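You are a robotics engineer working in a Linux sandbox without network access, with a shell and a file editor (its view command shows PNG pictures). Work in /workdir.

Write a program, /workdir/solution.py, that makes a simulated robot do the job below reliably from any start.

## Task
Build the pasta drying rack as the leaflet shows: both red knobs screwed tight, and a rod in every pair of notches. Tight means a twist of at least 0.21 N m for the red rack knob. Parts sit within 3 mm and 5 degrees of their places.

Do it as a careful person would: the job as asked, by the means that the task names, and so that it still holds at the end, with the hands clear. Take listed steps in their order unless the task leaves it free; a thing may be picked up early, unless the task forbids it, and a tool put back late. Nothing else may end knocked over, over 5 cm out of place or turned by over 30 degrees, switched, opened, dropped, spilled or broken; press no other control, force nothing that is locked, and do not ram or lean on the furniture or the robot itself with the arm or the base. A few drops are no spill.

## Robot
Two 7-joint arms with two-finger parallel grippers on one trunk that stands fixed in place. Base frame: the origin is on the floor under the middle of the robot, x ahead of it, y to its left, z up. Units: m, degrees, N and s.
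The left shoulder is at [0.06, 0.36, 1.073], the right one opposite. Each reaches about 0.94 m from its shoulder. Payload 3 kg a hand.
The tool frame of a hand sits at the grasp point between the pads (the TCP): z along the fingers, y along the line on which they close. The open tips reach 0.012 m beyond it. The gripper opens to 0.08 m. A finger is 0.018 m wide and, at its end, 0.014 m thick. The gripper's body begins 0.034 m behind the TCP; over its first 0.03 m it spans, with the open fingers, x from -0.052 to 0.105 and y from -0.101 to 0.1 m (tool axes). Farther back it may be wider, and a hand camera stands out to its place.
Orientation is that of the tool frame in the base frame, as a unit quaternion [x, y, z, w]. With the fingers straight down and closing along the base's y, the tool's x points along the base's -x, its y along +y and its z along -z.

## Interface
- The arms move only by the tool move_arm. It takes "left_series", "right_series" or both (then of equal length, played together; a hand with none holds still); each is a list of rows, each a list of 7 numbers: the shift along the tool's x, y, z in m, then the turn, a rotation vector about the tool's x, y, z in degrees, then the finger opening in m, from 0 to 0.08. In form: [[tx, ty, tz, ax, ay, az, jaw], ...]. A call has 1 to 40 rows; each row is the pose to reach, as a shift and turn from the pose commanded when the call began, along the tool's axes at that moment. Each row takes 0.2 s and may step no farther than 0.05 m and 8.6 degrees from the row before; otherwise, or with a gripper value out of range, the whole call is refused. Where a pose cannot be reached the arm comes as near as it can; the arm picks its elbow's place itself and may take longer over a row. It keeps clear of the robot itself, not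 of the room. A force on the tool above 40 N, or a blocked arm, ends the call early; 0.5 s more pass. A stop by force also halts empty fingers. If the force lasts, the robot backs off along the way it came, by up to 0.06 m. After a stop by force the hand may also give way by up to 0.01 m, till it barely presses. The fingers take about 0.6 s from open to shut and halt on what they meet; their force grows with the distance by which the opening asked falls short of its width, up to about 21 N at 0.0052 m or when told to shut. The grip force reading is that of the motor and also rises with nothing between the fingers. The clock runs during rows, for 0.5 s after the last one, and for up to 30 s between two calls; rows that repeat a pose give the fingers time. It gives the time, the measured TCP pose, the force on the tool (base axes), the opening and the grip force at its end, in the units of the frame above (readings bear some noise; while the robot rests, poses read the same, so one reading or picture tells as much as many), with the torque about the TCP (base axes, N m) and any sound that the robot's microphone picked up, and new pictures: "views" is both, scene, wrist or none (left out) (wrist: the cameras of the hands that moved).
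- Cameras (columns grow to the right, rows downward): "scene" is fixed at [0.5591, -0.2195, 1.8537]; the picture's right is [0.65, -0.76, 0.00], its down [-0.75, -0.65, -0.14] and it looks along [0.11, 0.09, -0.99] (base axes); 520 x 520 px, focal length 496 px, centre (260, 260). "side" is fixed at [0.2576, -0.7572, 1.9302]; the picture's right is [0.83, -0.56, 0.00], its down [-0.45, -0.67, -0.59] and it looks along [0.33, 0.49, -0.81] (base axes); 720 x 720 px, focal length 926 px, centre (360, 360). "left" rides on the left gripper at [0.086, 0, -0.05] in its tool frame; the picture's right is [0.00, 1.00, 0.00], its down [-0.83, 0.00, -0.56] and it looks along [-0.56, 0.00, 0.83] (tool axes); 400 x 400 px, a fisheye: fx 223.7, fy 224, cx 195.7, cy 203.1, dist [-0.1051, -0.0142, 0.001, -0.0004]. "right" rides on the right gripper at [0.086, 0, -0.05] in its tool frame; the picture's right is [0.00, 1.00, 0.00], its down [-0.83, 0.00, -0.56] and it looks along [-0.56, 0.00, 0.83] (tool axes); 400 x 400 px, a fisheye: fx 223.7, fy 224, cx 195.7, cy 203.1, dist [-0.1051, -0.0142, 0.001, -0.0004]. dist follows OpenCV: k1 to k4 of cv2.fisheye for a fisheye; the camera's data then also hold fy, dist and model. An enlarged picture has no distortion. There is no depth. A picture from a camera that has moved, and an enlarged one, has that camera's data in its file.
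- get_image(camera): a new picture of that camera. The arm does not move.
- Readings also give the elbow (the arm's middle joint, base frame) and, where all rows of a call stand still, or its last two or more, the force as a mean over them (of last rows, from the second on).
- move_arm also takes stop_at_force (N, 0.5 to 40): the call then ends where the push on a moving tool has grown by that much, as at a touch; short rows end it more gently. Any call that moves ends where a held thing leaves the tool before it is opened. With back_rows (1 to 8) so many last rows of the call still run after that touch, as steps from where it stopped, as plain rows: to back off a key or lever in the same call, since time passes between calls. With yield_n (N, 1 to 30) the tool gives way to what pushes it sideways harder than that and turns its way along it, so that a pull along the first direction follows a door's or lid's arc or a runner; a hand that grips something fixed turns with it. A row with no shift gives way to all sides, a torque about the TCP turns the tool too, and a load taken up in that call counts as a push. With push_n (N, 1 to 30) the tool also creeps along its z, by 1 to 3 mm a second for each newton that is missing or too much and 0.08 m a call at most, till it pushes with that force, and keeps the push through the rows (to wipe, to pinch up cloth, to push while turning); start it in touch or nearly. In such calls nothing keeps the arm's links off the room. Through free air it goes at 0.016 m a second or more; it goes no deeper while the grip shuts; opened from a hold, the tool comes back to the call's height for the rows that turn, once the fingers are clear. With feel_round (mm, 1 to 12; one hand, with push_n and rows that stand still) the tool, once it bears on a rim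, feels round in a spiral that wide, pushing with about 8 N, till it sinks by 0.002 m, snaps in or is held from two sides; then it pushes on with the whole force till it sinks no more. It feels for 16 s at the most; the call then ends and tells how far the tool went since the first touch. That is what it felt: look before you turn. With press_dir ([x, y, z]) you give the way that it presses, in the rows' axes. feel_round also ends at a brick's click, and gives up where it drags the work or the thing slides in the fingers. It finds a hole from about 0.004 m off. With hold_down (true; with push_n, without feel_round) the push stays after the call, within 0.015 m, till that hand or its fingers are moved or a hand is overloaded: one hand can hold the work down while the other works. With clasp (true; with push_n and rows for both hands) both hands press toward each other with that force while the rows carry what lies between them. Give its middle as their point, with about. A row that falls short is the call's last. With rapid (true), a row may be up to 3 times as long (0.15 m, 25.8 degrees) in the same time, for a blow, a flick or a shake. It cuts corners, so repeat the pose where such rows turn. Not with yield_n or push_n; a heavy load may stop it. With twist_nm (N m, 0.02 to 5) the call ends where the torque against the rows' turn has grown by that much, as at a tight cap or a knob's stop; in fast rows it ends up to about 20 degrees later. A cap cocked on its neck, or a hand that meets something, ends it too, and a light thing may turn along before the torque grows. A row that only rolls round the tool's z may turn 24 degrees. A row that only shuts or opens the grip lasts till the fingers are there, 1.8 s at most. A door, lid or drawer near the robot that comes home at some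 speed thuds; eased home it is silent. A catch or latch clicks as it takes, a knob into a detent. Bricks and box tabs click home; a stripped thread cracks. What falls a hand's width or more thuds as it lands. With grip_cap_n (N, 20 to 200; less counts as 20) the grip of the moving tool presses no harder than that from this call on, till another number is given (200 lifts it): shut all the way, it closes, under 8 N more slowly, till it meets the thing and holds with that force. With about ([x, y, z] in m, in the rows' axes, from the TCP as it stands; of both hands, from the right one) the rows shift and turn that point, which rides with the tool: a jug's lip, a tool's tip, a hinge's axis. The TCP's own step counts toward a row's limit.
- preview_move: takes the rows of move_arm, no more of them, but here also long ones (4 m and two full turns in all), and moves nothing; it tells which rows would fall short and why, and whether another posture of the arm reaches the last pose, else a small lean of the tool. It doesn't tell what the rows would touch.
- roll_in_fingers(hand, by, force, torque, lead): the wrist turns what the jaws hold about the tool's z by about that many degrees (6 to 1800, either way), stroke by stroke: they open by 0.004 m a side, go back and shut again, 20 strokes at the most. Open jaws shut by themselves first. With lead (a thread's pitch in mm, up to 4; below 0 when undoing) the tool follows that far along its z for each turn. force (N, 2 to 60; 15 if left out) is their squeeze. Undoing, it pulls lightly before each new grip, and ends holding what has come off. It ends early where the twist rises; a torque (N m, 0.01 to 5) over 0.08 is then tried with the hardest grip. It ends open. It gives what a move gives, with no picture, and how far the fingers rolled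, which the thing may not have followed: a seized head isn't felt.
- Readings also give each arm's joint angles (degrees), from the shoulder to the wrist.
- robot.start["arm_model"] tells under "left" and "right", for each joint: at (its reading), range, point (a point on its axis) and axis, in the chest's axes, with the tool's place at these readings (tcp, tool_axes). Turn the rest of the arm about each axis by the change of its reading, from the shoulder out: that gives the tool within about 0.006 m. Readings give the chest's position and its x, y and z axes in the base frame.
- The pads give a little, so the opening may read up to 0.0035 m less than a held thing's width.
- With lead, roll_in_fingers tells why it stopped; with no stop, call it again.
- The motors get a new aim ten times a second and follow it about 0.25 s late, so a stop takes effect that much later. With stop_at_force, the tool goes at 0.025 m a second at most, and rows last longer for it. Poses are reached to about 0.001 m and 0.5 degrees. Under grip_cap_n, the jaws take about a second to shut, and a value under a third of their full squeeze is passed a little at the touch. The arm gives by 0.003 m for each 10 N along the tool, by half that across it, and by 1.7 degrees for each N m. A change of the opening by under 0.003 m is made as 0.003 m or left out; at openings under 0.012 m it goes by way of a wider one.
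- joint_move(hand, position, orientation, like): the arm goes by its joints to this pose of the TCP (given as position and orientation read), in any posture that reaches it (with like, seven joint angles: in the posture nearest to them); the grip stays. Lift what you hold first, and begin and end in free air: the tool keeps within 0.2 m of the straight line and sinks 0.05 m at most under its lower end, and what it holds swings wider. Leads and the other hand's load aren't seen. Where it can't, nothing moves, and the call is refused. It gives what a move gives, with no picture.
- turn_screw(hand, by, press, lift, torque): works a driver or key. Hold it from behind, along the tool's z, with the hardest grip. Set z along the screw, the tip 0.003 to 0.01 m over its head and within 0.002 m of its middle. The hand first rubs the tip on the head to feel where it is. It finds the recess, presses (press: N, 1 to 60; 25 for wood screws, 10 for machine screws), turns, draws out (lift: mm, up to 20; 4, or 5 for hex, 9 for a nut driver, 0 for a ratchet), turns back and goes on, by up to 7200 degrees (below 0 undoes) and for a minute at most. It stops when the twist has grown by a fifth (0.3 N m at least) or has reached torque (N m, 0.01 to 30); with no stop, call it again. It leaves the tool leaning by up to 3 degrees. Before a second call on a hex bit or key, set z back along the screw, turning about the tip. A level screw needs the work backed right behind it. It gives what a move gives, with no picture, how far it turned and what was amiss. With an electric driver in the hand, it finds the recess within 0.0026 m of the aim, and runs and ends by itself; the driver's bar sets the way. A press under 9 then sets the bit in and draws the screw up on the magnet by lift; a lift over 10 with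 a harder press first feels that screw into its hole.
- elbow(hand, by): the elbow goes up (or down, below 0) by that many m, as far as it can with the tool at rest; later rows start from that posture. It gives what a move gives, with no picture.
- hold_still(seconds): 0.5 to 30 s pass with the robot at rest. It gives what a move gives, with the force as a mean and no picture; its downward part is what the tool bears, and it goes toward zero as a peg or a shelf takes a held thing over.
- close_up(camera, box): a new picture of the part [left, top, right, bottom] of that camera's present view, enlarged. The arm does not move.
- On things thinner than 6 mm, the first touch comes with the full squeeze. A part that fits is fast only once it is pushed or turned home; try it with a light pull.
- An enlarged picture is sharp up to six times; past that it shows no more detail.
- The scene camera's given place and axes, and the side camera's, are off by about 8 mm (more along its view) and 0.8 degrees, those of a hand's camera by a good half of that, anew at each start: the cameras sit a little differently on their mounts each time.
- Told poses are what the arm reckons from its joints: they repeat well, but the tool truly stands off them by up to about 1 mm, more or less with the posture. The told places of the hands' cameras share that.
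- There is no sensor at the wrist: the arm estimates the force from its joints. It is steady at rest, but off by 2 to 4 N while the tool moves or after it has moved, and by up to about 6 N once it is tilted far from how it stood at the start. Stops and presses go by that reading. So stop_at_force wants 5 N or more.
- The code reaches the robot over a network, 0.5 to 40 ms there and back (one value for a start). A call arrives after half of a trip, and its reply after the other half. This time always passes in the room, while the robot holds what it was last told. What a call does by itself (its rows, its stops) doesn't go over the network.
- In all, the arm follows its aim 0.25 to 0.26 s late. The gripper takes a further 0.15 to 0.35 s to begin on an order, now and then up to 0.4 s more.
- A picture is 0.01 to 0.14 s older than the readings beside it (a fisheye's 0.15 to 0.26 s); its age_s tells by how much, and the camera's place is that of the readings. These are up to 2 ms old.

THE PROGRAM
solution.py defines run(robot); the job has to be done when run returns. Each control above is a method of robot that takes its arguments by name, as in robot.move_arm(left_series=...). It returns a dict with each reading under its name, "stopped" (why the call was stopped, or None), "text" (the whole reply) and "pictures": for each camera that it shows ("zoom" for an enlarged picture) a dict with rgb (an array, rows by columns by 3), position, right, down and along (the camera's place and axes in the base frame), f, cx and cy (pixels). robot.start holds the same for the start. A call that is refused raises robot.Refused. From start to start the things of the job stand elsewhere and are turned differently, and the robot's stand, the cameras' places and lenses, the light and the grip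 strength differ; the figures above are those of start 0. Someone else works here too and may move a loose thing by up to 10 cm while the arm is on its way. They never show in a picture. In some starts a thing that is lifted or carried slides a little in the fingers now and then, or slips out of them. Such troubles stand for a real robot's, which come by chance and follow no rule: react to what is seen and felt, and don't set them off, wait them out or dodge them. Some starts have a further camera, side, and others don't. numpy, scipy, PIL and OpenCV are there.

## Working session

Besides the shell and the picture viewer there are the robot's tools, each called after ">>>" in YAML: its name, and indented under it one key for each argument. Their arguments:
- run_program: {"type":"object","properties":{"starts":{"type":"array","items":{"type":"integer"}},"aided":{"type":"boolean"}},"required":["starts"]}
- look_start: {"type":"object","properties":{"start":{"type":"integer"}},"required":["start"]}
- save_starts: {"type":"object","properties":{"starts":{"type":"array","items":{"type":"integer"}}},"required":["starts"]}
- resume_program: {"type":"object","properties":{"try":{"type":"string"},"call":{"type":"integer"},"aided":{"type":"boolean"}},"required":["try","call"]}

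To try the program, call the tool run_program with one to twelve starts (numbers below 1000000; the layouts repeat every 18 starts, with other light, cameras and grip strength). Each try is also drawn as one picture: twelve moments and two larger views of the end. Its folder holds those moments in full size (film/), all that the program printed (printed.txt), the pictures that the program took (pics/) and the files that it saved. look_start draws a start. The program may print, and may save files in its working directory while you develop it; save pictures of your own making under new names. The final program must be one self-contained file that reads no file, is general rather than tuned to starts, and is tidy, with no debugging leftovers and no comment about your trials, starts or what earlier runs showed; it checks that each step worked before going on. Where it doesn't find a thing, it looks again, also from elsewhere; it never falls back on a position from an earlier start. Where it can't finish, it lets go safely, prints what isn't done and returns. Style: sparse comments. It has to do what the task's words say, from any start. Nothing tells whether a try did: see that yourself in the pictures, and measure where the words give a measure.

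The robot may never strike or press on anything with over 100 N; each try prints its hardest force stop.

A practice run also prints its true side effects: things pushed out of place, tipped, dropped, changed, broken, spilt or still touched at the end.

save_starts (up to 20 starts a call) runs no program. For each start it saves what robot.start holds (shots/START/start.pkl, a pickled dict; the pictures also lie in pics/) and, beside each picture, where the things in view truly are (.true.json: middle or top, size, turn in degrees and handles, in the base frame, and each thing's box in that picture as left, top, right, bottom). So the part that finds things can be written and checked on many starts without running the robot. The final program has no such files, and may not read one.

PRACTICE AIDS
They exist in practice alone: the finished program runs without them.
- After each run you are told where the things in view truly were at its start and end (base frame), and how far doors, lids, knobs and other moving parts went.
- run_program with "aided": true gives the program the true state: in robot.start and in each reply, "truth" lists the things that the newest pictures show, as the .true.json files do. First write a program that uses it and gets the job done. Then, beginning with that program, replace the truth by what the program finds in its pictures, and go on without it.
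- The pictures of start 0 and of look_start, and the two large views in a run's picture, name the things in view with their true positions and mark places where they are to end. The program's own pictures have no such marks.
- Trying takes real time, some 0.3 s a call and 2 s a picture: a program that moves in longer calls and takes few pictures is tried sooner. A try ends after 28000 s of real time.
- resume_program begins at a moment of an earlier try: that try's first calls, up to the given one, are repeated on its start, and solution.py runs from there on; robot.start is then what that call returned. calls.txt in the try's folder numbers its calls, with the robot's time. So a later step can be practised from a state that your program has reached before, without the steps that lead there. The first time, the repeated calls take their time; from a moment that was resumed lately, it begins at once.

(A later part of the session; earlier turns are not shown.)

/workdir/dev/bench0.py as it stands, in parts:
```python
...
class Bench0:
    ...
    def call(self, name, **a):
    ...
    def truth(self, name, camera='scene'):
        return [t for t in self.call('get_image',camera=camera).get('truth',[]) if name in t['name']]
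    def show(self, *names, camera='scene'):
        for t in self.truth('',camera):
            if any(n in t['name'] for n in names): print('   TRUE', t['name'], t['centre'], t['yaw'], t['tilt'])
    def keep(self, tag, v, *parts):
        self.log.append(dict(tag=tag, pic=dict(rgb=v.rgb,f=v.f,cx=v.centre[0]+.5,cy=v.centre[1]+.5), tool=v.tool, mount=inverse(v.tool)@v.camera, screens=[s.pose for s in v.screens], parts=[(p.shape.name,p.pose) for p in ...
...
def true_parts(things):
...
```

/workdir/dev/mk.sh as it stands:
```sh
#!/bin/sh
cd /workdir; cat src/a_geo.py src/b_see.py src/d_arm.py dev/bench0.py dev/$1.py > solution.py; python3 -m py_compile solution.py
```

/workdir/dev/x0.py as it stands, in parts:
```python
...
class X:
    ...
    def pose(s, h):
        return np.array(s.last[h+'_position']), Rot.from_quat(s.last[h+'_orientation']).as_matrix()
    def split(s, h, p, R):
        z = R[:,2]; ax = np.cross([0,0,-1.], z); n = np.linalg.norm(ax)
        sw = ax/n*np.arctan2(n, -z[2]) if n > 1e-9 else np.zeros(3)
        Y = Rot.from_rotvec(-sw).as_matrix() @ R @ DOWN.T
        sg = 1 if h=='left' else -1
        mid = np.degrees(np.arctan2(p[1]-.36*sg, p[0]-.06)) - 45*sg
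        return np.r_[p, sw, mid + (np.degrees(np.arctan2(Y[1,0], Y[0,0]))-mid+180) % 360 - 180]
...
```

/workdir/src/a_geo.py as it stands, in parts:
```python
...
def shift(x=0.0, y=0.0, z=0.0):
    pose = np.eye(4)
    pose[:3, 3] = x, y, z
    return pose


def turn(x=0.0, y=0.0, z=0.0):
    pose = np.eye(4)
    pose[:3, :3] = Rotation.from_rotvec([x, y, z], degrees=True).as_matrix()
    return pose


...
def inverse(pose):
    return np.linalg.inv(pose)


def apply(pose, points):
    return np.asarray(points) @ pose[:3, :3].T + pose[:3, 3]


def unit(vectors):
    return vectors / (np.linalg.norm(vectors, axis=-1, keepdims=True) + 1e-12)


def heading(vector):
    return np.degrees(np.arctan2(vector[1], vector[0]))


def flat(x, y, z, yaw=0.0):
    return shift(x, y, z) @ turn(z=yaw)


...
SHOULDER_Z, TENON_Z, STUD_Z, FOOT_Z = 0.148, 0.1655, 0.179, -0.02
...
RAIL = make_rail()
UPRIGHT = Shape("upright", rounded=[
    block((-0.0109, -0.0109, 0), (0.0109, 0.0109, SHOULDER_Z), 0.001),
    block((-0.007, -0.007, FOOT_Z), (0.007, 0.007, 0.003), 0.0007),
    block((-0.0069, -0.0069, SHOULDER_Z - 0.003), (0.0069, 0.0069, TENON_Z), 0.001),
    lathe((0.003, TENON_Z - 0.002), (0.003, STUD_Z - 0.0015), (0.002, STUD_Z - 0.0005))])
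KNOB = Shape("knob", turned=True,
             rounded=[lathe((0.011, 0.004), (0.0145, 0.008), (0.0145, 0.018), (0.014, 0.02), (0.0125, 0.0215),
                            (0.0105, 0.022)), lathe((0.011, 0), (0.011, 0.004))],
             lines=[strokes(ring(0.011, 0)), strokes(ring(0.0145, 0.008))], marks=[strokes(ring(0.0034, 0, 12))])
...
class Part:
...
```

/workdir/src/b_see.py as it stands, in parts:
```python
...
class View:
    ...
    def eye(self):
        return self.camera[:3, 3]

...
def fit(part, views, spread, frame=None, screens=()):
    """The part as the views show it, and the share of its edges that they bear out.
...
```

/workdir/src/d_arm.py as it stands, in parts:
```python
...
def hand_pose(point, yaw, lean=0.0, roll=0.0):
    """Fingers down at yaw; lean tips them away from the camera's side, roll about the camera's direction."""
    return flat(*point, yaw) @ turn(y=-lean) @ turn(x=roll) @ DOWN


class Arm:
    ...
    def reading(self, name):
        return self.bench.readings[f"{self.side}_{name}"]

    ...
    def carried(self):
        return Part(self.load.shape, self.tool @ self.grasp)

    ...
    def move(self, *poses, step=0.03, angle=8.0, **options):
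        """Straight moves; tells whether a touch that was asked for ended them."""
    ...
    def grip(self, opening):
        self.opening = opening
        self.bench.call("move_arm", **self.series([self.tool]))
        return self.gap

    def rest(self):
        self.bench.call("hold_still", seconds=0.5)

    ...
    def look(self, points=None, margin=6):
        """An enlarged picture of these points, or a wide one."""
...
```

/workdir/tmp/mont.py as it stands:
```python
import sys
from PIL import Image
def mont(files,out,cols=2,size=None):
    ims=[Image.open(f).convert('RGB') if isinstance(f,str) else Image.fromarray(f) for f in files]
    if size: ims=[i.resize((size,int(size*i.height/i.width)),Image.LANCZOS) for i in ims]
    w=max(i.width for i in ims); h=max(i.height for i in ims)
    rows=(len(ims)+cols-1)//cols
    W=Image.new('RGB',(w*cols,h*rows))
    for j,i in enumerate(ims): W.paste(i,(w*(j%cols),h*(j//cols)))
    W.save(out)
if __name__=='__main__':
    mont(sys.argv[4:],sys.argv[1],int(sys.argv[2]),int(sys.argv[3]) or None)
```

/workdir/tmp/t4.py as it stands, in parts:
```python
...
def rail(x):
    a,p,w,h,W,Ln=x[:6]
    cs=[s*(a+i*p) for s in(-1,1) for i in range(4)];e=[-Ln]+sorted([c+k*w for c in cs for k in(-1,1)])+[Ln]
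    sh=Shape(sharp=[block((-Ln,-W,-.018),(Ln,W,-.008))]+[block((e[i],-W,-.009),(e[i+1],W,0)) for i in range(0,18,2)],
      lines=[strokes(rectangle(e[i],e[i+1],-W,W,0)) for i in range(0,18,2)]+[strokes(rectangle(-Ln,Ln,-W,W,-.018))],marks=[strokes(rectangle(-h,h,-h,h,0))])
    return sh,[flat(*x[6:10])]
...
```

>>> resume_program:
  try: "010_start5"
  call: 93
  aided: true

```text
start 5: the program ran to its end; ended at 127 s after 21 calls; force stops 0; side effects: dryer knob is still touched; picture: runs/011_start5/film.png
truly, at the start (base frame, m): pasta rack base middle [0.726, 0.048, 0.755], turned -99.0 degrees; pasta rack upright middle [0.857, 0.305, 0.843], turned -99.0 degrees; notched rail middle [0.795, 0.447, 0.765], turned -99.0 degrees; pasta rack upright middle [0.788, 0.316, 0.843], turned -99.0 degrees; notched rail middle [0.737, 0.263, 0.753], turned -101.0 degrees; drying rod middle [0.671, -0.319, 0.76], turned -166.0 degrees; drying rod middle [0.699, -0.312, 0.76], turned 14.0 degrees; drying rod middle [0.729, -0.305, 0.76], turned -166.0 degrees; drying rod middle [0.759, -0.298, 0.76], turned -166.0 degrees; drying rod middle [0.788, -0.291, 0.76], turned -166.0 degrees; drying rod middle [0.817, -0.284, 0.76], turned -166.0 degrees; drying rod middle [0.845, -0.277, 0.76], turned 14.0 degrees; drying rod middle [0.875, -0.269, 0.76], turned -166.0 degrees; red rack knob middle [0.693, 0.344, 0.767], turned -122.0 degrees; red rack knob middle [0.605, 0.363, 0.751], turned -57.0 degrees; pasta rack parts board middle [0.783, 0.378, 0.752], turned -99.0 degrees
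truly, at the end (base frame, m): pasta rack base middle [0.726, 0.048, 0.755], turned -99.0 degrees; pasta rack upright middle [0.741, 0.137, 0.851], turned -99.0 degrees; notched rail middle [0.742, 0.136, 0.929], turned -99.0 degrees; pasta rack upright middle [0.712, -0.041, 0.85], turned -99.0 degrees; notched rail middle [0.737, 0.263, 0.753], turned -101.0 degrees; drying rod middle [0.671, -0.319, 0.76], turned -166.0 degrees; drying rod middle [0.699, -0.312, 0.76], turned 14.0 degrees; drying rod middle [0.729, -0.305, 0.76], turned -166.0 degrees; drying rod middle [0.759, -0.298, 0.76], turned -166.0 degrees; drying rod middle [0.788, -0.291, 0.76], turned -166.0 degrees; drying rod middle [0.817, -0.284, 0.76], turned -166.0 degrees; drying rod middle [0.845, -0.277, 0.76], turned 14.0 degrees; drying rod middle [0.875, -0.269, 0.76], turned -166.0 degrees; red rack knob middle [0.743, 0.136, 0.96], turned 93.0 degrees; red rack knob middle [0.605, 0.363, 0.751], turned -57.0 degrees; pasta rack parts board middle [0.791, 0.381, 0.752], turned -100.0 degrees
above [-0.1  0.4  2.7] q7 88.8 [([0.741, 0.136, 0.963], 13.0, 0)] [0.0, -0.6, 0.0] 0.1 []
above [-0.1  0.2  2.8] q7 88.8 [([0.741, 0.136, 0.963], 13.0, 0)] [0.6, -0.3, 0.5] 0.12 []
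push [ 0.3 -0.4  1. ] q7 88.8 [([0.742, 0.135, 0.961], 13.0, 0)] [0.6, -0.5, 7.3] 0.15 []
clock: 115.5
left_position: [0.7418, 0.1372, 0.97]
left_orientation: [-0.642, 0.767, -0.003, 0.002]
left_contact_force: [0.6, -0.5, 7.3]
left_mean force: [0.49, 0.06, 5.03]
left_torque: [-0.03, -0.01,
turn [-0.5  0.5  1.2] q7 36.6 [([0.74, 0.136, 0.961], -43.0, 1)] [0.5, -0.8, 8.2] 0.16 []
turn [-0.   1.   1.3] q7 -15.6 [([0.741, 0.137, 0.961], -99.0, 1)] [-0.2, -0.4, 4.0] 0.04 []
turn [1.6 1.6 1.3] q7 -68.3 [([0.742, 0.138, 0.961], -155.0, 0)] [0.2, 0.1, 4.3] 0.11 []
turn [2.2 0.2 1.3] q7 -120.9 [([0.743, 0.137, 0.961], 149.0, 0)] [2.4, 0.2, 6.6] -0.05 []
turn [ 1.3 -0.3 -2.4] q7 -173.0 [([0.743, 0.136, 0.957], 93.0, 0)] [0.2, 0.5, 0.7] 0.06 []
pull [ 1.3 -0.1  0.4] q7 -173.1 [([0.743, 0.136, 0.96], 93.0, 0)] [0.0, -0.8, 0.5] 0.03 []
```

```bash
cd /workdir; cat > dev/e8.py <<'E'
def main(b, robot):
    L,R=b.left,b.right
    L.grasp=b.state['grasp']; L.load=Part(KNOB,np.eye(4)); up=Part(UPRIGHT,b.state['up']); rail=Part(RAIL,b.state['rail']); stud=apply(up.pose,(0,0,STUD_Z))
    b.verbose=False
    rng=np.random.default_rng(0); out=[]
    T0=L.tool; Rt=T0[:3,:3]
    def to(p,**k): 
        t=T0.copy(); t[:3,3]=p-Rt@L.grasp[:3,3]; return L.move(t,**k)
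    for i in range(30):
        d=np.r_[rng.uniform(-.0016,.0016,2),0]
        to(stud+d+[0,0,.005]); to(stud+d+[0,0,.0025]); to(stud+d+[0,0,.0022]); L.rest()
        held=L.carried
        v=L.look(np.vstack([held.corners,stud-[0,0,.02]]))
        u,s=fit(up,[v],[.001,.001,.00001,.01,.01,.01],frame=up.pose@shift(z=STUD_Z),screens=[held,rail])
        r,s2=fit(rail,[v],[.001,.001,.00001,.01,.01,1],screens=[held,u])
        b.keep(i,v,held,u,r)
        s1=apply(u.pose,(0,0,STUD_Z))
        a=Rt.T@(L.carried.pose[:3,3]-s1)*1e3
        st=L.move(shift(z=-.0045)@L.tool,step=.0015,stop_at_force=5)
        c=Rt.T@(L.carried.pose[:3,3]-s1)*1e3
        print(i,'stud',(Rt.T@(s1-stud)*1e3).round(1)[:2],'rail',(Rt.T@(r.pose[:3,3]-rail.pose[:3,3])*1e3).round(1)[:2],'before',a.round(2),'after',c.round(2),st,L.reading('contact_force'))
        L.move(shift(z=.006)@L.tool)
E
dev/mk.sh e8
```

```text
(no output)
```

>>> resume_program:
  try: "010_start5"
  call: 93

```text
start 5: the program ran to its end; ended at 181 s after 97 calls; force stops 0; side effects: dryer knob is still touched; picture: runs/012_start5/film.png
truly, at the start (base frame, m): pasta rack base middle [0.726, 0.048, 0.755], turned -99.0 degrees; pasta rack upright middle [0.857, 0.305, 0.843], turned -99.0 degrees; notched rail middle [0.795, 0.447, 0.765], turned -99.0 degrees; pasta rack upright middle [0.788, 0.316, 0.843], turned -99.0 degrees; notched rail middle [0.737, 0.263, 0.753], turned -101.0 degrees; drying rod middle [0.671, -0.319, 0.76], turned -166.0 degrees; drying rod middle [0.699, -0.312, 0.76], turned 14.0 degrees; drying rod middle [0.729, -0.305, 0.76], turned -166.0 degrees; drying rod middle [0.759, -0.298, 0.76], turned -166.0 degrees; drying rod middle [0.788, -0.291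, 0.76], turned -166.0 degrees; drying rod middle [0.817, -0.284, 0.76], turned -166.0 degrees; drying rod middle [0.845, -0.277, 0.76], turned 14.0 degrees; drying rod middle [0.875, -0.269, 0.76], turned -166.0 degrees; red rack knob middle [0.693, 0.344, 0.767], turned -122.0 degrees; red rack knob middle [0.605, 0.363, 0.751], turned -57.0 degrees; pasta rack parts board middle [0.783, 0.378, 0.752], turned -99.0 degrees
truly, at the end (base frame, m): pasta rack base middle [0.726, 0.048, 0.755], turned -99.0 degrees; pasta rack upright middle [0.74, 0.137, 0.85], turned -98.0 degrees; notched rail middle [0.74, 0.138, 0.929], turned -99.0 degrees; pasta rack upright middle [0.712, -0.041, 0.85], turned -99.0 degrees; notched rail middle [0.737, 0.263, 0.753], turned -101.0 degrees; drying rod middle [0.671, -0.319, 0.76], turned -166.0 degrees; drying rod middle [0.699, -0.312, 0.76], turned 14.0 degrees; drying rod middle [0.729, -0.305, 0.76], turned -166.0 degrees; drying rod middle [0.759, -0.298, 0.76], turned -166.0 degrees; drying rod middle [0.788, -0.291, 0.76], turned -166.0 degrees; drying rod middle [0.817, -0.284, 0.76], turned -166.0 degrees; drying rod middle [0.845, -0.277, 0.76], turned 14.0 degrees; drying rod middle [0.875, -0.269, 0.76], turned -166.0 degrees; red rack knob middle [0.741, 0.138, 0.962], turned -127.0 degrees; red rack knob middle [0.605, 0.363, 0.751], turned -57.0 degrees; pasta rack parts board middle [0.791, 0.381, 0.752], turned -100.0 degrees
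0 stud [0.1 0. ] rail [-0.3  0.1] before [-1.48 -0.31 -1.8 ] after [-1.85 -0.06 -1.1 ] False [0.6, 1.9, 5.0]
1 stud [0.1 0.1] rail [-0.6  0.2] before [-1.36 -1.79 -1.6 ] after [-1.6  -1.58 -1.1 ] True [0.7, -1.4, 0.7]
2 stud [ 0.  -0.1] rail [-0.3  0.2] before [ 0.71  1.05 -2.31] after [0.61 1.22 2.  ] False [1.1, 0.9, 1.4]
3 stud [0.  0.1] rail [-0.5  0.1] before [ 0.3   0.94 -2.11] after [0.51 0.59 3.29] False [0.6, 1.0, 1.9]
4 stud [0.  0.2] rail [-0.3  0.5] before [ 1.53  0.57 -2.11] after [1.31 0.55 3.09] False [-0.3, 0.0, 1.0]
5 stud [0.1 0.3] rail [-0.1  0.8] before [-1.75 -0.38 -1.9 ] after [-1.7  -0.47 -1.  ] True [-0.9, 0.8, 0.2]
6 stud [0.1 0.3] rail [0.1 0.8] before [-1.82  0.62 -1.4 ] after [-2.01  0.74 -0.9 ] True [-0.4, 0.9, 1.6]
7 stud [0.1 0.1] rail [0.  0.6] before [-1.44  0.08 -2.5 ] after [-1.12 -0.09 -1.1 ] True [1.7, -1.2, 1.0]
8 stud [0.  0.2] rail [0.1 0.6] before [-0.5   0.65 -1.8 ] after [-0.7  1.  -1. ] True [1.3, 0.9, 2.7]
9 stud [0.1 0.3] rail [0.  0.7] before [ 0.37 -0.76 -2.01] after [ 0.52 -0.8   2.89] False [0.0, 0.5, 2.0]
10 stud [0.  0.2] rail [0.2 0.7] before [-0.04 -2.34 -1.61] after [-0.72 -1.74 -0.91] False [0.5, -0.2, 4.9]
11 stud [0.1 0. ] rail [0.1 0.7] before [-0.19  0.42 -2.6 ] after [ 0.15  1.43 -0.9 ] True [1.0, 0.9, 0.1]
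12 stud [0.1 0.3] rail [0.4 0.8] before [-1.28 -0.34 -3.  ] after [-1.55 -0.27 -1.  ] True [0.7, -0.3, 1.4]
SETBACK the upright is not in view
```

```bash
cd /workdir; cat > dev/e8.py <<'E'
def main(b, robot):
    L,R=b.left,b.right
    L.grasp=b.state['grasp']; L.load=Part(KNOB,np.eye(4)); up=Part(UPRIGHT,b.state['up']); rail=Part(RAIL,b.state['rail']); stud=apply(up.pose,(0,0,STUD_Z))
    b.verbose=False
    def rep(t): 
        txt=b.reply['text']; A=b.truth('','scene')
        print(t,'t',b.readings['clock'],((L.carried.pose[:3,3]-stud)*1e3).round(1),'q7',L.reading('joint angles')[6],[(t['centre'],t['yaw'],t['tilt']) for t in A if ('knob' in t['name'] or 'rail' in t['name']) and t['centre'][2]>.8 or 'base' in t['name']],L.reading('contact_force'),L.reading('torque')[2], L.gap, [l[:150] for l in txt.split('\n') if 'heard' in l or 'stopped' in l or 'roll' in l or 'stroke' in l])
    T0=L.tool; Rt=T0[:3,:3]
    def to(p,**k): 
        t=T0.copy(); t[:3,3]=p-Rt@L.grasp[:3,3]; return L.move(t,**k)
    d=Rt@[.0006,0,0]
    to(stud+d+[0,0,.005]); to(stud+d+[0,0,.0025]); to(stud+d+[0,0,.0022])
    L.move(shift(z=-.016)@L.tool,step=.002,stop_at_force=5); rep('down')
    b.call('move_arm',left_series=[[0,0,0,0,0,-20*(j+1),0] for j in range(7)]); rep('back')
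    for i in range(3):
        b.call('move_arm',left_series=[[0,0,0,0,0,8*(j+1),0] for j in range(12)],push_n=5); rep('turn')
    L.move(shift(z=.003)@L.tool,step=.001,stop_at_force=6); rep('pull')
    b.call('move_arm',left_series=[[0,0,0,0,0,0,.04]]); rep('open')
    b.call('move_arm',left_series=[[0,0,0,0,0,-20*(j+1),.04] for j in range(7)]); rep('back')
    for i in range(4):
        b.call('roll_in_fingers',hand='left',by=1800,force=15,torque=.3,lead=1.0); rep('roll')
        if 'twist' in (b.readings['stopped'] or ''): break
E
dev/mk.sh e8
```

```text
(no output)
```

>>> resume_program:
  try: "010_start5"
  call: 93
  aided: true

```text
start 5: the program ran to its end; ended at 266 s after 24 calls; force stops 0; side effects: none; picture: runs/013_start5/film.png
truly, at the start (base frame, m): pasta rack base middle [0.726, 0.048, 0.755], turned -99.0 degrees; pasta rack upright middle [0.857, 0.305, 0.843], turned -99.0 degrees; notched rail middle [0.795, 0.447, 0.765], turned -99.0 degrees; pasta rack upright middle [0.788, 0.316, 0.843], turned -99.0 degrees; notched rail middle [0.737, 0.263, 0.753], turned -101.0 degrees; drying rod middle [0.671, -0.319, 0.76], turned -166.0 degrees; drying rod middle [0.699, -0.312, 0.76], turned 14.0 degrees; drying rod middle [0.729, -0.305, 0.76], turned -166.0 degrees; drying rod middle [0.759, -0.298, 0.76], turned -166.0 degrees; drying rod middle [0.788, -0.291, 0.76], turned -166.0 degrees; drying rod middle [0.817, -0.284, 0.76], turned -166.0 degrees; drying rod middle [0.845, -0.277, 0.76], turned 14.0 degrees; drying rod middle [0.875, -0.269, 0.76], turned -166.0 degrees; red rack knob middle [0.693, 0.344, 0.767], turned -122.0 degrees; red rack knob middle [0.605, 0.363, 0.751], turned -57.0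 degrees; pasta rack parts board middle [0.783, 0.378, 0.752], turned -99.0 degrees
truly, at the end (base frame, m): pasta rack base middle [0.8, 0.063, 0.755], turned -46.0 degrees; pasta rack upright middle [0.738, 0.128, 0.85], turned -48.0 degrees; notched rail middle [0.739, 0.128, 0.929], turned -48.0 degrees; pasta rack upright middle [0.863, -0.002, 0.85], turned -46.0 degrees; notched rail middle [0.737, 0.263, 0.753], turned -101.0 degrees; drying rod middle [0.671, -0.319, 0.76], turned -166.0 degrees; drying rod middle [0.699, -0.312, 0.76], turned 14.0 degrees; drying rod middle [0.729, -0.305, 0.76], turned -166.0 degrees; drying rod middle [0.759, -0.298, 0.76], turned -166.0 degrees; drying rod middle [0.788, -0.291, 0.76], turned -166.0 degrees; drying rod middle [0.817, -0.284, 0.76], turned -166.0 degrees; drying rod middle [0.845, -0.277, 0.76], turned 14.0 degrees; drying rod middle [0.875, -0.269, 0.76], turned -166.0 degrees; red rack knob middle [0.738, 0.128, 0.949], turned -86.0 degrees; red rack knob middle [0.605, 0.363, 0.751], turned -57.0 degrees; pasta rack parts board middle [0.791, 0.381, 0.752], turned -100.0 degrees
down t 111.0 [-0.4  0.9 -4.9] q7 -42.6 [([0.726, 0.048, 0.755], -99.0, 0), ([0.74, 0.137, 0.929], -98.0, 0), ([0.74, 0.137, 0.955], -127.0, 0)] [-0.7, 0.7, 1.1] 0.18 0.0262 ["stopped in row 7 (left hand): the force on the tool changed by as much as was asked; the commanded pose now lies on the row's line, as far along as th"]
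back t 113.0 [-1.1 -0.6 -5. ] q7 89.7 [([0.8, 0.063, 0.755], -46.0, 0), ([0.739, 0.126, 0.929], -47.0, 1), ([0.739, 0.126, 0.955], -70.0, 1)] [0.0, 0.7, 1.3] 0.07 0.0265 []
turn t 116.1 [-0.3 -0.8 -5.3] q7 -0.7 [([0.8, 0.063, 0.755], -46.0, 0), ([0.732, 0.136, 0.929], -50.0, 3), ([0.731, 0.137, 0.955], -168.0, 3)] [0.2, -1.7, 5.2] 0.02 0.0262 []
turn t 119.2 [ 0.8 -1.  -5.6] q7 -90.3 [([0.8, 0.063, 0.755], -46.0, 0), ([0.744, 0.142, 0.93], -49.0, 5), ([0.745, 0.144, 0.955], 95.0, 5)] [-1.6, -2.1, 4.9] 0.11 0.0262 []
turn t 122.2 [ 0.2 -3.  -6.1] q7 -180.2 [([0.8, 0.063, 0.755], -46.0, 0), ([0.748, 0.129, 0.93], -50.0, 4), ([0.75, 0.13, 0.955], -2.0, 4)] [-1.2, -1.6, 5.6] 0.14 0.0262 []
pull t 123.6 [ 0.1 -2.5 -6.1] q7 -180.3 [([0.8, 0.063, 0.755], -46.0, 0), ([0.748, 0.13, 0.93], -50.0, 4), ([0.75, 0.13, 0.955], -2.0, 3)] [-1.6, -2.3, 1.3] 0.11 0.0262 []
open t 124.8 [ 0.3 -1.4 -6.4] q7 -180.0 [([0.8, 0.063, 0.755], -46.0, 0), ([0.738, 0.13, 0.929], -50.0, 1), ([0.738, 0.13, 0.954], -3.0, 1)] [-0.2, 0.5, 1.0] 0.12 0.0405 []
back t 126.9 [-0.1  1.1 -6.6] q7 -48.0 [([0.8, 0.063, 0.755], -46.0, 0), ([0.738, 0.128, 0.929], -50.0, 0), ([0.738, 0.128, 0.954], -2.0, 0)] [-0.3, -0.1, 1.5] -0.02 0.0405 []
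roll t 193.9 [ 0.2 -4.8 -5.6] q7 -186.2 [([0.8, 0.063, 0.755], -46.0, 0), ([0.738, 0.128, 0.929], -47.0, 0), ([0.738, 0.128, 0.951], 30.0, 0)] [1.2, -0.3, 0.9] 0.08 0.0415 ['fingers rolled: 1050.0', 'strokes: 7']
roll t 265.5 [-0.7 -3.2 -5.3] q7 -88.4 [([0.8, 0.063, 0.755], -46.0, 0), ([0.739, 0.128, 0.929], -48.0, 0), ([0.738, 0.128, 0.949], -86.0, 0)] [1.4, 0.1, 2.4] 0.06 0.0418 ['fingers rolled: 849.0', 'strokes: 7', 'stopped: the twist at the wrist rose to the torque asked for']
```

```bash
cd /workdir; tail -3 runs/013_start5/calls.txt; cat > dev/e8.py <<'E'
def main(b, robot):
    L,R=b.left,b.right
    b.verbose=False
    print([t for t in b.truth('knob','left')])
    def rep(t): 
        txt=b.reply['text']; A=b.truth('','scene')
        print(t,'q7',L.reading('joint angles')[6],[(t['centre'],t['yaw'],t['tilt']) for t in A if ('knob' in t['name'] or 'rail' in t['name']) and t['centre'][2]>.8 or 'base' in t['name']],L.reading('contact_force'),L.reading('torque')[2], L.gap, [l[:150] for l in txt.split('\n') if 'heard' in l or 'stopped' in l or 'mean t' in l or 'stroke' in l])
    b.call('move_arm',left_series=[[0,0,0,0,0,-20*(j+1),.04] for j in range(4)]); rep('back')
    b.call('move_arm',left_series=[[0,0,0,0,0,0,0]]); rep('shut')
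    for i in range(14):
        b.call('move_arm',left_series=[[0,0,0,0,0,2 if i<8 else 8,0]]*3); rep('turn')
    print(b.readings['text'])
    b.call('move_arm',left_series=[[0,0,0,0,0,0,0.04]]); rep('open')
E
dev/mk.sh e8
```

```text
115 193.9 s get_image
116 265.5 s roll_in_fingers
117 265.5 s get_image
```

>>> resume_program:
  try: "013_start5"
  call: 117
  aided: true

```text
start 5: the program ran to its end; ended at 288 s after 36 calls; force stops 0; side effects: none; picture: runs/014_start5/film.png
truly, at the start (base frame, m): pasta rack base middle [0.726, 0.048, 0.755], turned -99.0 degrees; pasta rack upright middle [0.857, 0.305, 0.843], turned -99.0 degrees; notched rail middle [0.795, 0.447, 0.765], turned -99.0 degrees; pasta rack upright middle [0.788, 0.316, 0.843], turned -99.0 degrees; notched rail middle [0.737, 0.263, 0.753], turned -101.0 degrees; drying rod middle [0.671, -0.319, 0.76], turned -166.0 degrees; drying rod middle [0.699, -0.312, 0.76], turned 14.0 degrees; drying rod middle [0.729, -0.305, 0.76], turned -166.0 degrees; drying rod middle [0.759, -0.298, 0.76], turned -166.0 degrees; drying rod middle [0.788, -0.291, 0.76], turned -166.0 degrees; drying rod middle [0.817, -0.284, 0.76], turned -166.0 degrees; drying rod middle [0.845, -0.277, 0.76], turned 14.0 degrees; drying rod middle [0.875, -0.269, 0.76], turned -166.0 degrees; red rack knob middle [0.693, 0.344, 0.767], turned -122.0 degrees; red rack knob middle [0.605, 0.363, 0.751], turned -57.0 degrees; pasta rack parts board middle [0.783, 0.378, 0.752], turned -99.0 degrees
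truly, at the end (base frame, m): pasta rack base middle [0.801, 0.064, 0.755], turned -48.0 degrees; pasta rack upright middle [0.74, 0.131, 0.85], turned -46.0 degrees; notched rail middle [0.74, 0.131, 0.929], turned -46.0 degrees; pasta rack upright middle [0.862, -0.002, 0.85], turned -47.0 degrees; notched rail middle [0.737, 0.263, 0.753], turned -101.0 degrees; drying rod middle [0.671, -0.319, 0.76], turned -166.0 degrees; drying rod middle [0.699, -0.312, 0.76], turned 14.0 degrees; drying rod middle [0.729, -0.305, 0.76], turned -166.0 degrees; drying rod middle [0.759, -0.298, 0.76], turned -166.0 degrees; drying rod middle [0.788, -0.291, 0.76], turned -166.0 degrees; drying rod middle [0.817, -0.284, 0.76], turned -166.0 degrees; drying rod middle [0.845, -0.277, 0.76], turned 14.0 degrees; drying rod middle [0.875, -0.269, 0.76], turned -166.0 degrees; red rack knob middle [0.74, 0.131, 0.949], turned -111.0 degrees; red rack knob middle [0.605, 0.363, 0.751], turned -57.0 degrees; pasta rack parts board middle [0.791, 0.381, 0.752], turned -100.0 degrees
 q7 -21.8 [([0.8, 0.063, 0.755], -46.0, 0), ([0.741, 0.13, 0.929], -49.0, 1), ([0.74, 0.131, 0.949], -95.0, 1)] [-1.9, 0.4, 1.4] 0.35 0.0275 []
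turn q7 -23.7 [([0.8, 0.063, 0.755], -46.0, 0), ([0.74, 0.13, 0.929], -50.0, 1), ([0.74, 0.13, 0.949], -97.0, 1)] [0.2, 0.2, 0.5] 0.41 0.0275 []
turn q7 -25.8 [([0.8, 0.063, 0.755], -46.0, 0), ([0.74, 0.131, 0.929], -50.0, 1), ([0.74, 0.131, 0.949], -99.0, 1)] [-0.5, -0.8, -0.1] 0.47 0.0279 []
turn q7 -27.7 [([0.8, 0.063, 0.755], -46.0, 0), ([0.74, 0.131, 0.929], -50.0, 1), ([0.74, 0.131, 0.949], -100.0, 1)] [0.6, -0.2, 0.8] 0.49 0.0279 []
turn q7 -35.5 [([0.8, 0.063, 0.755], -46.0, 0), ([0.741, 0.131, 0.929], -49.0, 1), ([0.74, 0.131, 0.949], -100.0, 1)] [-0.3, -1.4, 1.2] 0.34 0.0279 []
turn q7 -43.2 [([0.8, 0.063, 0.755], -46.0, 0), ([0.74, 0.13, 0.929], -49.0, 1), ([0.74, 0.13, 0.949], -100.0, 1)] [-1.0, -0.5, -0.5] 0.16 0.0275 []
turn q7 -51.0 [([0.8, 0.063, 0.755], -46.0, 0), ([0.74, 0.13, 0.929], -46.0, 1), ([0.74, 0.13, 0.949], -97.0, 1)] [-0.1, 0.5, 1.4] 0.04 0.0262 []
turn q7 -57.8 [([0.8, 0.063, 0.755], -46.0, 0), ([0.74, 0.129, 0.929], -50.0, 0), ([0.739, 0.129, 0.949], -103.0, 0)] [0.1, 0.0, -0.4] 0.48 0.0262 []
turn q7 -65.0 [([0.801, 0.064, 0.755], -48.0, 0), ([0.74, 0.13, 0.929], -51.0, 0), ([0.739, 0.13, 0.949], -110.0, 0)] [1.7, 0.7, 1.0] 0.35 0.0262 []
turn q7 -72.3 [([0.801, 0.064, 0.755], -48.0, 0), ([0.74, 0.13, 0.929], -52.0, 0), ([0.739, 0.13, 0.949], -117.0, 0)] [1.0, 1.5, 0.1] 0.62 0.0262 []
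clock: 286.3
left_position: [0.7394, 0.1327, 0.964]
left_orientation: [0.748, 0.663, 0.002, 0.003]
left_contact_force: [1.0, 1.5, 0.1]
left_mean force: [0.94, 1.35, 0.24]
left_torque: [-0.18, 0.02, 0.62]
left_finger_gap: 0.0262
left_grasp_force: 37.6
left_joint angles: [5.5, 36.6, 17.0, 83.1, -11.4, 61.6, -72.3]
left_elbow: [0.308, 0.312, 1.279]
right_position: [0.4998, -0.4504, 1.0698]
right_orientation: [-0.001, 1.0, -0.001, -0.001]
right_contact_force: [1.4, -0.4, 0.7]
right_mean force: [1.33, -0.36, 0.68]
right_torque: [-0.21, 0.13, 0.16]
right_finger_gap: 0.0799
right_grasp_force: 0.0
right_joint angles: [-2.4, -16.9, -8.7, 137.0, -3.0, 59.8, -9.3]
right_elbow: [0.0451, -0.3719, 1.3989]
left joints allow a turn about the tool's z of: [150.0, -210.0]
chest position: [0.0, -0.0001, 1.0729]
chest axes: [[1.0, 0.0, 0.0], [0.0, 1.0, 0.0], [0.0, 0.0, 1.0]]
open q7 -73.2 [([0.801, 0.064, 0.755], -48.0, 0), ([0.74, 0.131, 0.929], -46.0, 0), ([0.74, 0.131, 0.949], -111.0, 0)] [1.0, 1.1, 0.2] 0.04 0.0401 []
```

```bash
cd /workdir; head -8 runs/014_start5/printed.txt | cut -c1-700
```

```text
[{'name': 'red rack knob', 'centre': [0.738, 0.128, 0.949], 'size': [0.029, 0.029, 0.022], 'yaw': -86.0, 'tilt': 0, 'foot_top_z': [0.938, 0.96]}, {'name': 'red rack knob', 'centre': [0.605, 0.363, 0.751], 'size': [0.029, 0.029, 0.022], 'yaw': -57.0, 'tilt': 180, 'foot_top_z': [0.74, 0.762]}]
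back q7 -12.9 [([0.8, 0.063, 0.755], -46.0, 0), ([0.739, 0.128, 0.929], -48.0, 0), ([0.738, 0.128, 0.949], -86.0, 0)] [-0.7, -1.0, -0.1] 0.03 0.0418 []
shut q7 -13.1 [([0.8, 0.063, 0.755], -46.0, 0), ([0.741, 0.131, 0.929], -47.0, 1), ([0.741, 0.132, 0.949], -86.0, 1)] [-0.3, -0.5, 0.3] -0.02 0.0275 []
turn q7 -14.7 [([0.8, 0.063, 0.755], -46.0, 0), ([0.741, 0.131, 0.929], -49.0, 1), ([0.741, 0.131, 0.949], -88.0, 1)] [-1.2, -0.3, 0.7] 0.2 0.0275 []
turn q7 -16.7 [([0.8, 0.063, 0.755], -46.0, 0), ([0.741, 0.131, 0.929], -49.0, 1), ([0.741, 0.131, 0.949], -90.0, 1)] [-0.7, -1.4, -0.3] 0.27 0.0275 []
turn q7 -18.3 [([0.8, 0.063, 0.755], -46.0, 0), ([0.741, 0.131, 0.929], -49.0, 1), ([0.741, 0.131, 0.949], -92.0, 1)] [0.1, 0.4, 0.3] 0.28 0.0275 []
turn q7 -20.1 [([0.8, 0.063, 0.755], -46.0, 0), ([0.741, 0.13, 0.929], -49.0, 1), ([0.74, 0.131, 0.949], -94.0, 1)] [-1.5, 1.1, 0.8] 0.32 0.0275 []
turn q7 -21.8 [([0.8, 0.063, 0.755], -46.0, 0), ([0.741, 0.13, 0.929], -49.0, 1), ([0.74, 0.131, 0.949], -95.0, 1)] [-1.9, 0.4, 1.4] 0.35 0.0275 []
```

```bash
cd /workdir; sed -n 78,86p runs/010_start5/calls.txt; cat > dev/e9.py <<'E'
def main(b, robot):
    L,R=b.left,b.right; L.opening=.05
    P=true_parts(__import__('json').load(open('/workdir/shots/5/pics/000_scene.true.json'))['things'])
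    b.verbose=False
    rail=P['rail'][1]
    yaw=(heading(rail.pose[:3,0])+90)%180-90
    c=rail.middle
    L.move(hand_pose(c+[-.03,0,.26],yaw,8)); L.rest()
    v=L.look(rail.corners); best=[]
    for s in (90,-90):
        r=Part(RAIL,flat(*c,yaw)@turn(x=s)@shift(z=-.009)); r2,sc=fit(r,[v],[.003,.003,.001,.3,.3,2]); best.append((sc,s,r2)); print(s,sc,r2.middle-c)
    sc,s,rail=max(best,key=lambda t:t[0]); b.keep('side',v,rail)
    yaw=heading(rail.pose[:3,0]); c=rail.middle
    g=hand_pose(c+[0,0,.008],yaw,0)
    L.grip(.032); L.move(shift(z=.05)@g,g); print(L.grip(0)); L.load=rail; L.grasp=inverse(L.tool)@rail.pose
    L.move(shift(z=.04)@L.tool)
    put=hand_pose((.72,.56,g[2,3]),0)
    L.move(shift(z=.04)@put); L.move(shift(z=-.003)@put,step=.005,stop_at_force=6); rail=L.carried; L.grip(.035); L.move(shift(z=.04)@L.tool)
    b.show('rail',camera='left')
    n=rail.pose[:3,2]*[1,1,0]; c=rail.middle*[1,1,0]+[0,0,.74]
    yaw=heading(n); yaw=(yaw+90+30)%180-90-30
    L.grip(.016)
    pivot=c-n*.009
    def at(a,back=0):
        r=np.hypot(.018,.026); t=np.arctan2(.026,.018)+np.radians(a)
        return hand_pose(pivot+n*(r*np.cos(t)+.009+back)+[0,0,r*np.sin(t)+.012-.006],yaw)
    b.verbose=True
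    L.move(shift(z=.03)@at(0,.006),at(0,.006))
    L.move(*[at(a) for a in range(0,60,5)])
    L.move(shift(z=.08)@L.tool); L.rest()
    b.show('rail',camera='left')
    b.keep('tipped',L.look())
E
dev/mk.sh e9
```

```text
78 89.5 s move_arm
79 89.5 s get_image
80 90.7 s move_arm
81 91.6 s move_arm
82 92.6 s hold_still
83 92.7 s close_up
84 95.9 s move_arm
85 97.0 s hold_still
86 97.0 s close_up
```

>>> resume_program:
  try: "010_start5"
  call: 82
  aided: true

```text
start 5: the program ran to its end; ended at 100 s after 6 calls; force stops 1, the hardest at 51 N; side effects: dryer board is still touched; dryer rail is still touched; picture: runs/015_start5/film.png
truly, at the start (base frame, m): pasta rack base middle [0.726, 0.048, 0.755], turned -99.0 degrees; pasta rack upright middle [0.857, 0.305, 0.843], turned -99.0 degrees; notched rail middle [0.795, 0.447, 0.765], turned -99.0 degrees; pasta rack upright middle [0.788, 0.316, 0.843], turned -99.0 degrees; notched rail middle [0.737, 0.263, 0.753], turned -101.0 degrees; drying rod middle [0.671, -0.319, 0.76], turned -166.0 degrees; drying rod middle [0.699, -0.312, 0.76], turned 14.0 degrees; drying rod middle [0.729, -0.305, 0.76], turned -166.0 degrees; drying rod middle [0.759, -0.298, 0.76], turned -166.0 degrees; drying rod middle [0.788, -0.291, 0.76], turned -166.0 degrees; drying rod middle [0.817, -0.284, 0.76], turned -166.0 degrees; drying rod middle [0.845, -0.277, 0.76], turned 14.0 degrees; drying rod middle [0.875, -0.269, 0.76], turned -166.0 degrees; red rack knob middle [0.693, 0.344, 0.767], turned -122.0 degrees; red rack knob middle [0.605, 0.363, 0.751], turned -57.0 degrees; pasta rack parts board middle [0.783, 0.378, 0.752], turned -99.0 degrees
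truly, at the end (base frame, m): pasta rack base middle [0.726, 0.048, 0.755], turned -99.0 degrees; pasta rack upright middle [0.738, 0.136, 0.851], turned -97.0 degrees; notched rail middle [0.737, 0.136, 0.93], turned -96.0 degrees; pasta rack upright middle [0.712, -0.041, 0.85], turned -99.0 degrees; notched rail middle [0.737, 0.263, 0.753], turned -101.0 degrees; drying rod middle [0.671, -0.319, 0.76], turned -166.0 degrees; drying rod middle [0.699, -0.312, 0.76], turned 14.0 degrees; drying rod middle [0.729, -0.305, 0.76], turned -166.0 degrees; drying rod middle [0.759, -0.298, 0.76], turned -166.0 degrees; drying rod middle [0.788, -0.291, 0.76], turned -166.0 degrees; drying rod middle [0.817, -0.284, 0.76], turned -166.0 degrees; drying rod middle [0.845, -0.277, 0.76], turned 14.0 degrees; drying rod middle [0.875, -0.269, 0.76], turned -166.0 degrees; red rack knob middle [0.693, 0.344, 0.767], turned -122.0 degrees; red rack knob middle [0.605, 0.363, 0.751], turned -57.0 degrees; pasta rack parts board middle [0.783, 0.378, 0.752], turned -99.0 degrees
90 0.9355066 [-0.0001  0.0011 -0.0007]
-90 0.7091847 [-0.0012  0.0014 -0.0003]
SETBACK left hand: stopped in row 9 (left hand): the force on the tool passed its limit at 51 N (the readings are from after the stop); the commanded pose is now the measured one
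```

```bash
cd /workdir; ls runs/015_start5/film | tail -4; cat runs/015_start5/calls.txt | tail -7; python3 - <<'E'
from PIL import Image
im=Image.open('/workdir/runs/015_start5/film.png'); print(im.size)
E
```

```text
08_91s.png
09_96s.png
10_96s.png
11_100s.png
82 92.6 s hold_still
83 93.7 s hold_still
84 95.2 s move_arm
85 96.2 s hold_still
86 96.3 s close_up
87 97.6 s move_arm
88 100.2 s move_arm
(1280, 1000)
```

View /workdir/runs/015_start5/film.png

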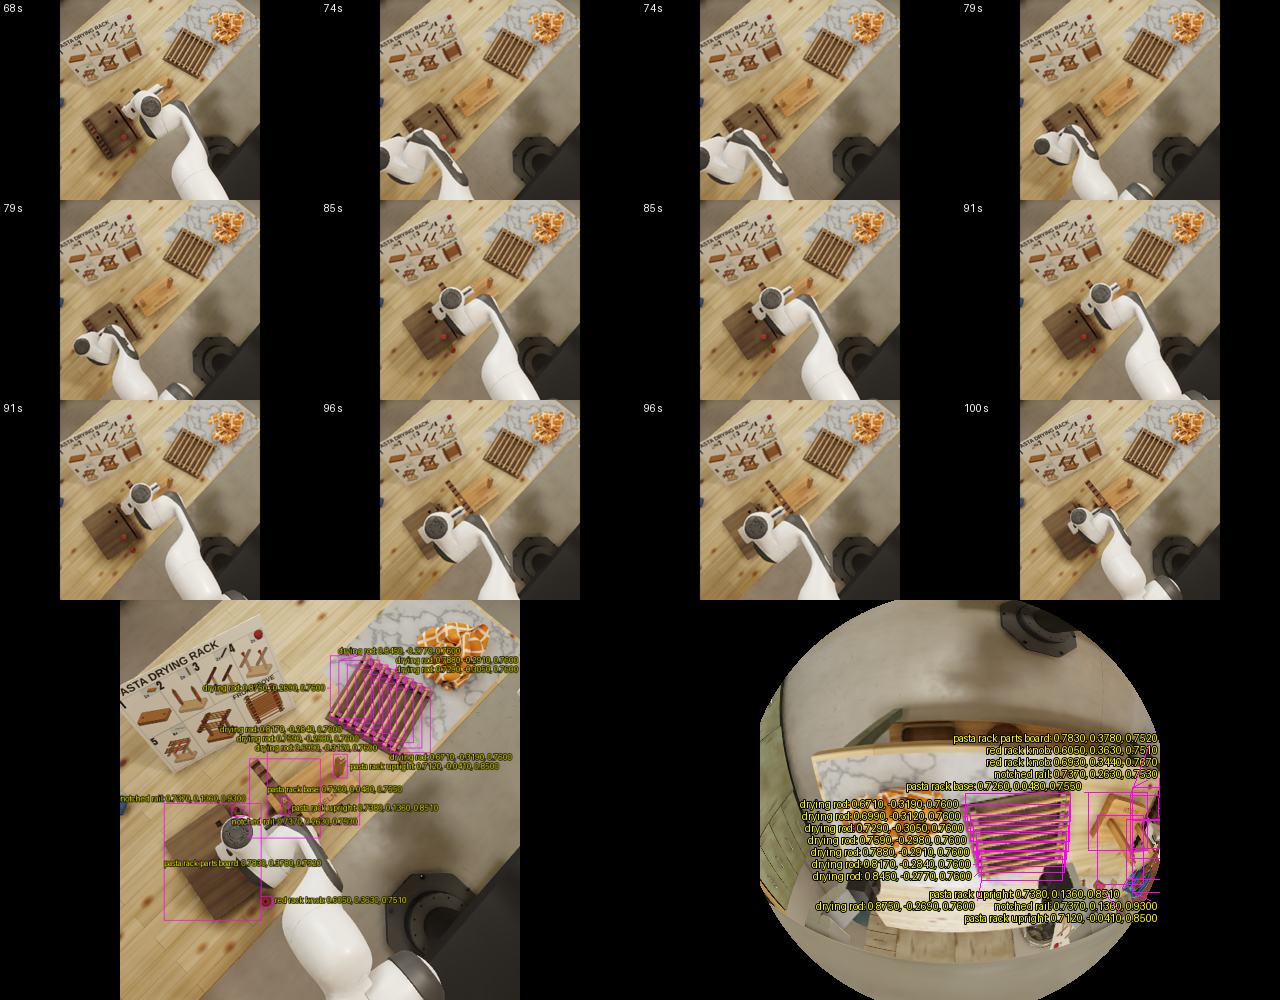

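```bash
cd /workdir; cat > tmp/t8.py <<'E'
exec(open('/workdir/dev/lib.py').read())
ims=[]
for s,cam in [(0,'scene'),(0,'side'),(1,'scene'),(3,'scene'),(3,'side'),(5,'scene')]:
    st=pickle.load(open(f'shots/{s}/start.pkl','rb'))
    if cam not in st['pictures']: continue
    p=st['pictures'][cam]; k=900/p['rgb'].shape[0]; im=cv2.resize(p['rgb'],None,fx=k,fy=k,interpolation=cv2.INTER_CUBIC)
    Rm=np.c_[p['right'],p['down'],p['along']]
    def circ(c,r,col):
        q=(c-p['position'])@Rm; u=(q[:2]/q[2]*p['f']+[p['cx'],p['cy']])*k
        cv2.circle(im,tuple(np.rint(u).astype(int)),int(r/q[2]*p['f']*k),col,1)
    for side,sg in (('left',1),('right',-1)):
        m=st['arm_model'][side]; ch=np.array(st['chest position'])
        P=np.array(m['point'])+ch; A=np.array(m['axis'])
        if s==0 and cam=='scene': print(side,P.round(3),A.round(2),st[side+'_elbow'])
        tcp=np.array(st[side+'_position']); z=Rotation.from_quat(st[side+'_orientation']).as_matrix()[:,2]
        hub=tcp-.207*z; w=P[5]+A[5]*((hub-P[5])@A[5]); back=unit(w-hub)
        a6=sg*np.cross(z,back); fore=-A[4]*np.sign(A[4]@(w-P[3]))
        if s==0 and cam=='scene': print(w,hub,a6,fore)
        circ(w,.055,(255,0,0)); circ(hub,.047,(255,0,0))
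        circ(w+.075*a6,.055,(0,255,0))
        for t,o,r in [(.06,.085,.045),(.12,.075,.04),(.18,.04,.05),(.24,0,.06)]: circ(w+o*a6+t*fore,r,(0,0,255))
    ims.append(im)
mont(ims,'tmp/a.png',3,660)
E
python3 tmp/t8.py
```

```text
left [[0.06  0.36  1.073]
 [0.06  0.36  1.073]
 [0.117 0.348 1.384]
 [0.194 0.322 1.368]
 [0.553 0.199 1.265]
 [0.553 0.199 1.265]
 [0.636 0.17  1.159]] [[ 0.    0.   -1.  ]
 [ 0.21  0.98  0.  ]
 [-0.18  0.04 -0.98]
 [ 0.32  0.95 -0.02]
 [-0.84  0.29  0.46]
 [ 0.33  0.94 -0.  ]
 [-0.    0.    1.  ]] [0.1941, 0.322, 1.3681]
[0.5526 0.1994 1.2655] [0.6358 0.1705 1.2656] [0.3282 0.9446 0.    ] [-0.8393  0.2916  0.4588]
right [[ 0.06  -0.36   1.073]
 [ 0.06  -0.36   1.073]
 [-0.08  -0.376  1.356]
 [-0.008 -0.359  1.392]
 [ 0.358 -0.288  1.27 ]
 [ 0.358 -0.288  1.27 ]
 [ 0.445 -0.272  1.163]] [[ 0.    0.    1.  ]
 [-0.11  0.99  0.  ]
 [-0.44 -0.05  0.9 ]
 [-0.2   0.98 -0.05]
 [ 0.85  0.15 -0.5 ]
 [-0.18  0.98 -0.  ]
 [ 0.    0.   -1.  ]] [-0.008, -0.3589, 1.392]
[ 0.3585 -0.2882  1.2702] [ 0.4454 -0.2725  1.2703] [ 0.1781 -0.984  -0.    ] [-0.8501 -0.1538  0.5036]
```

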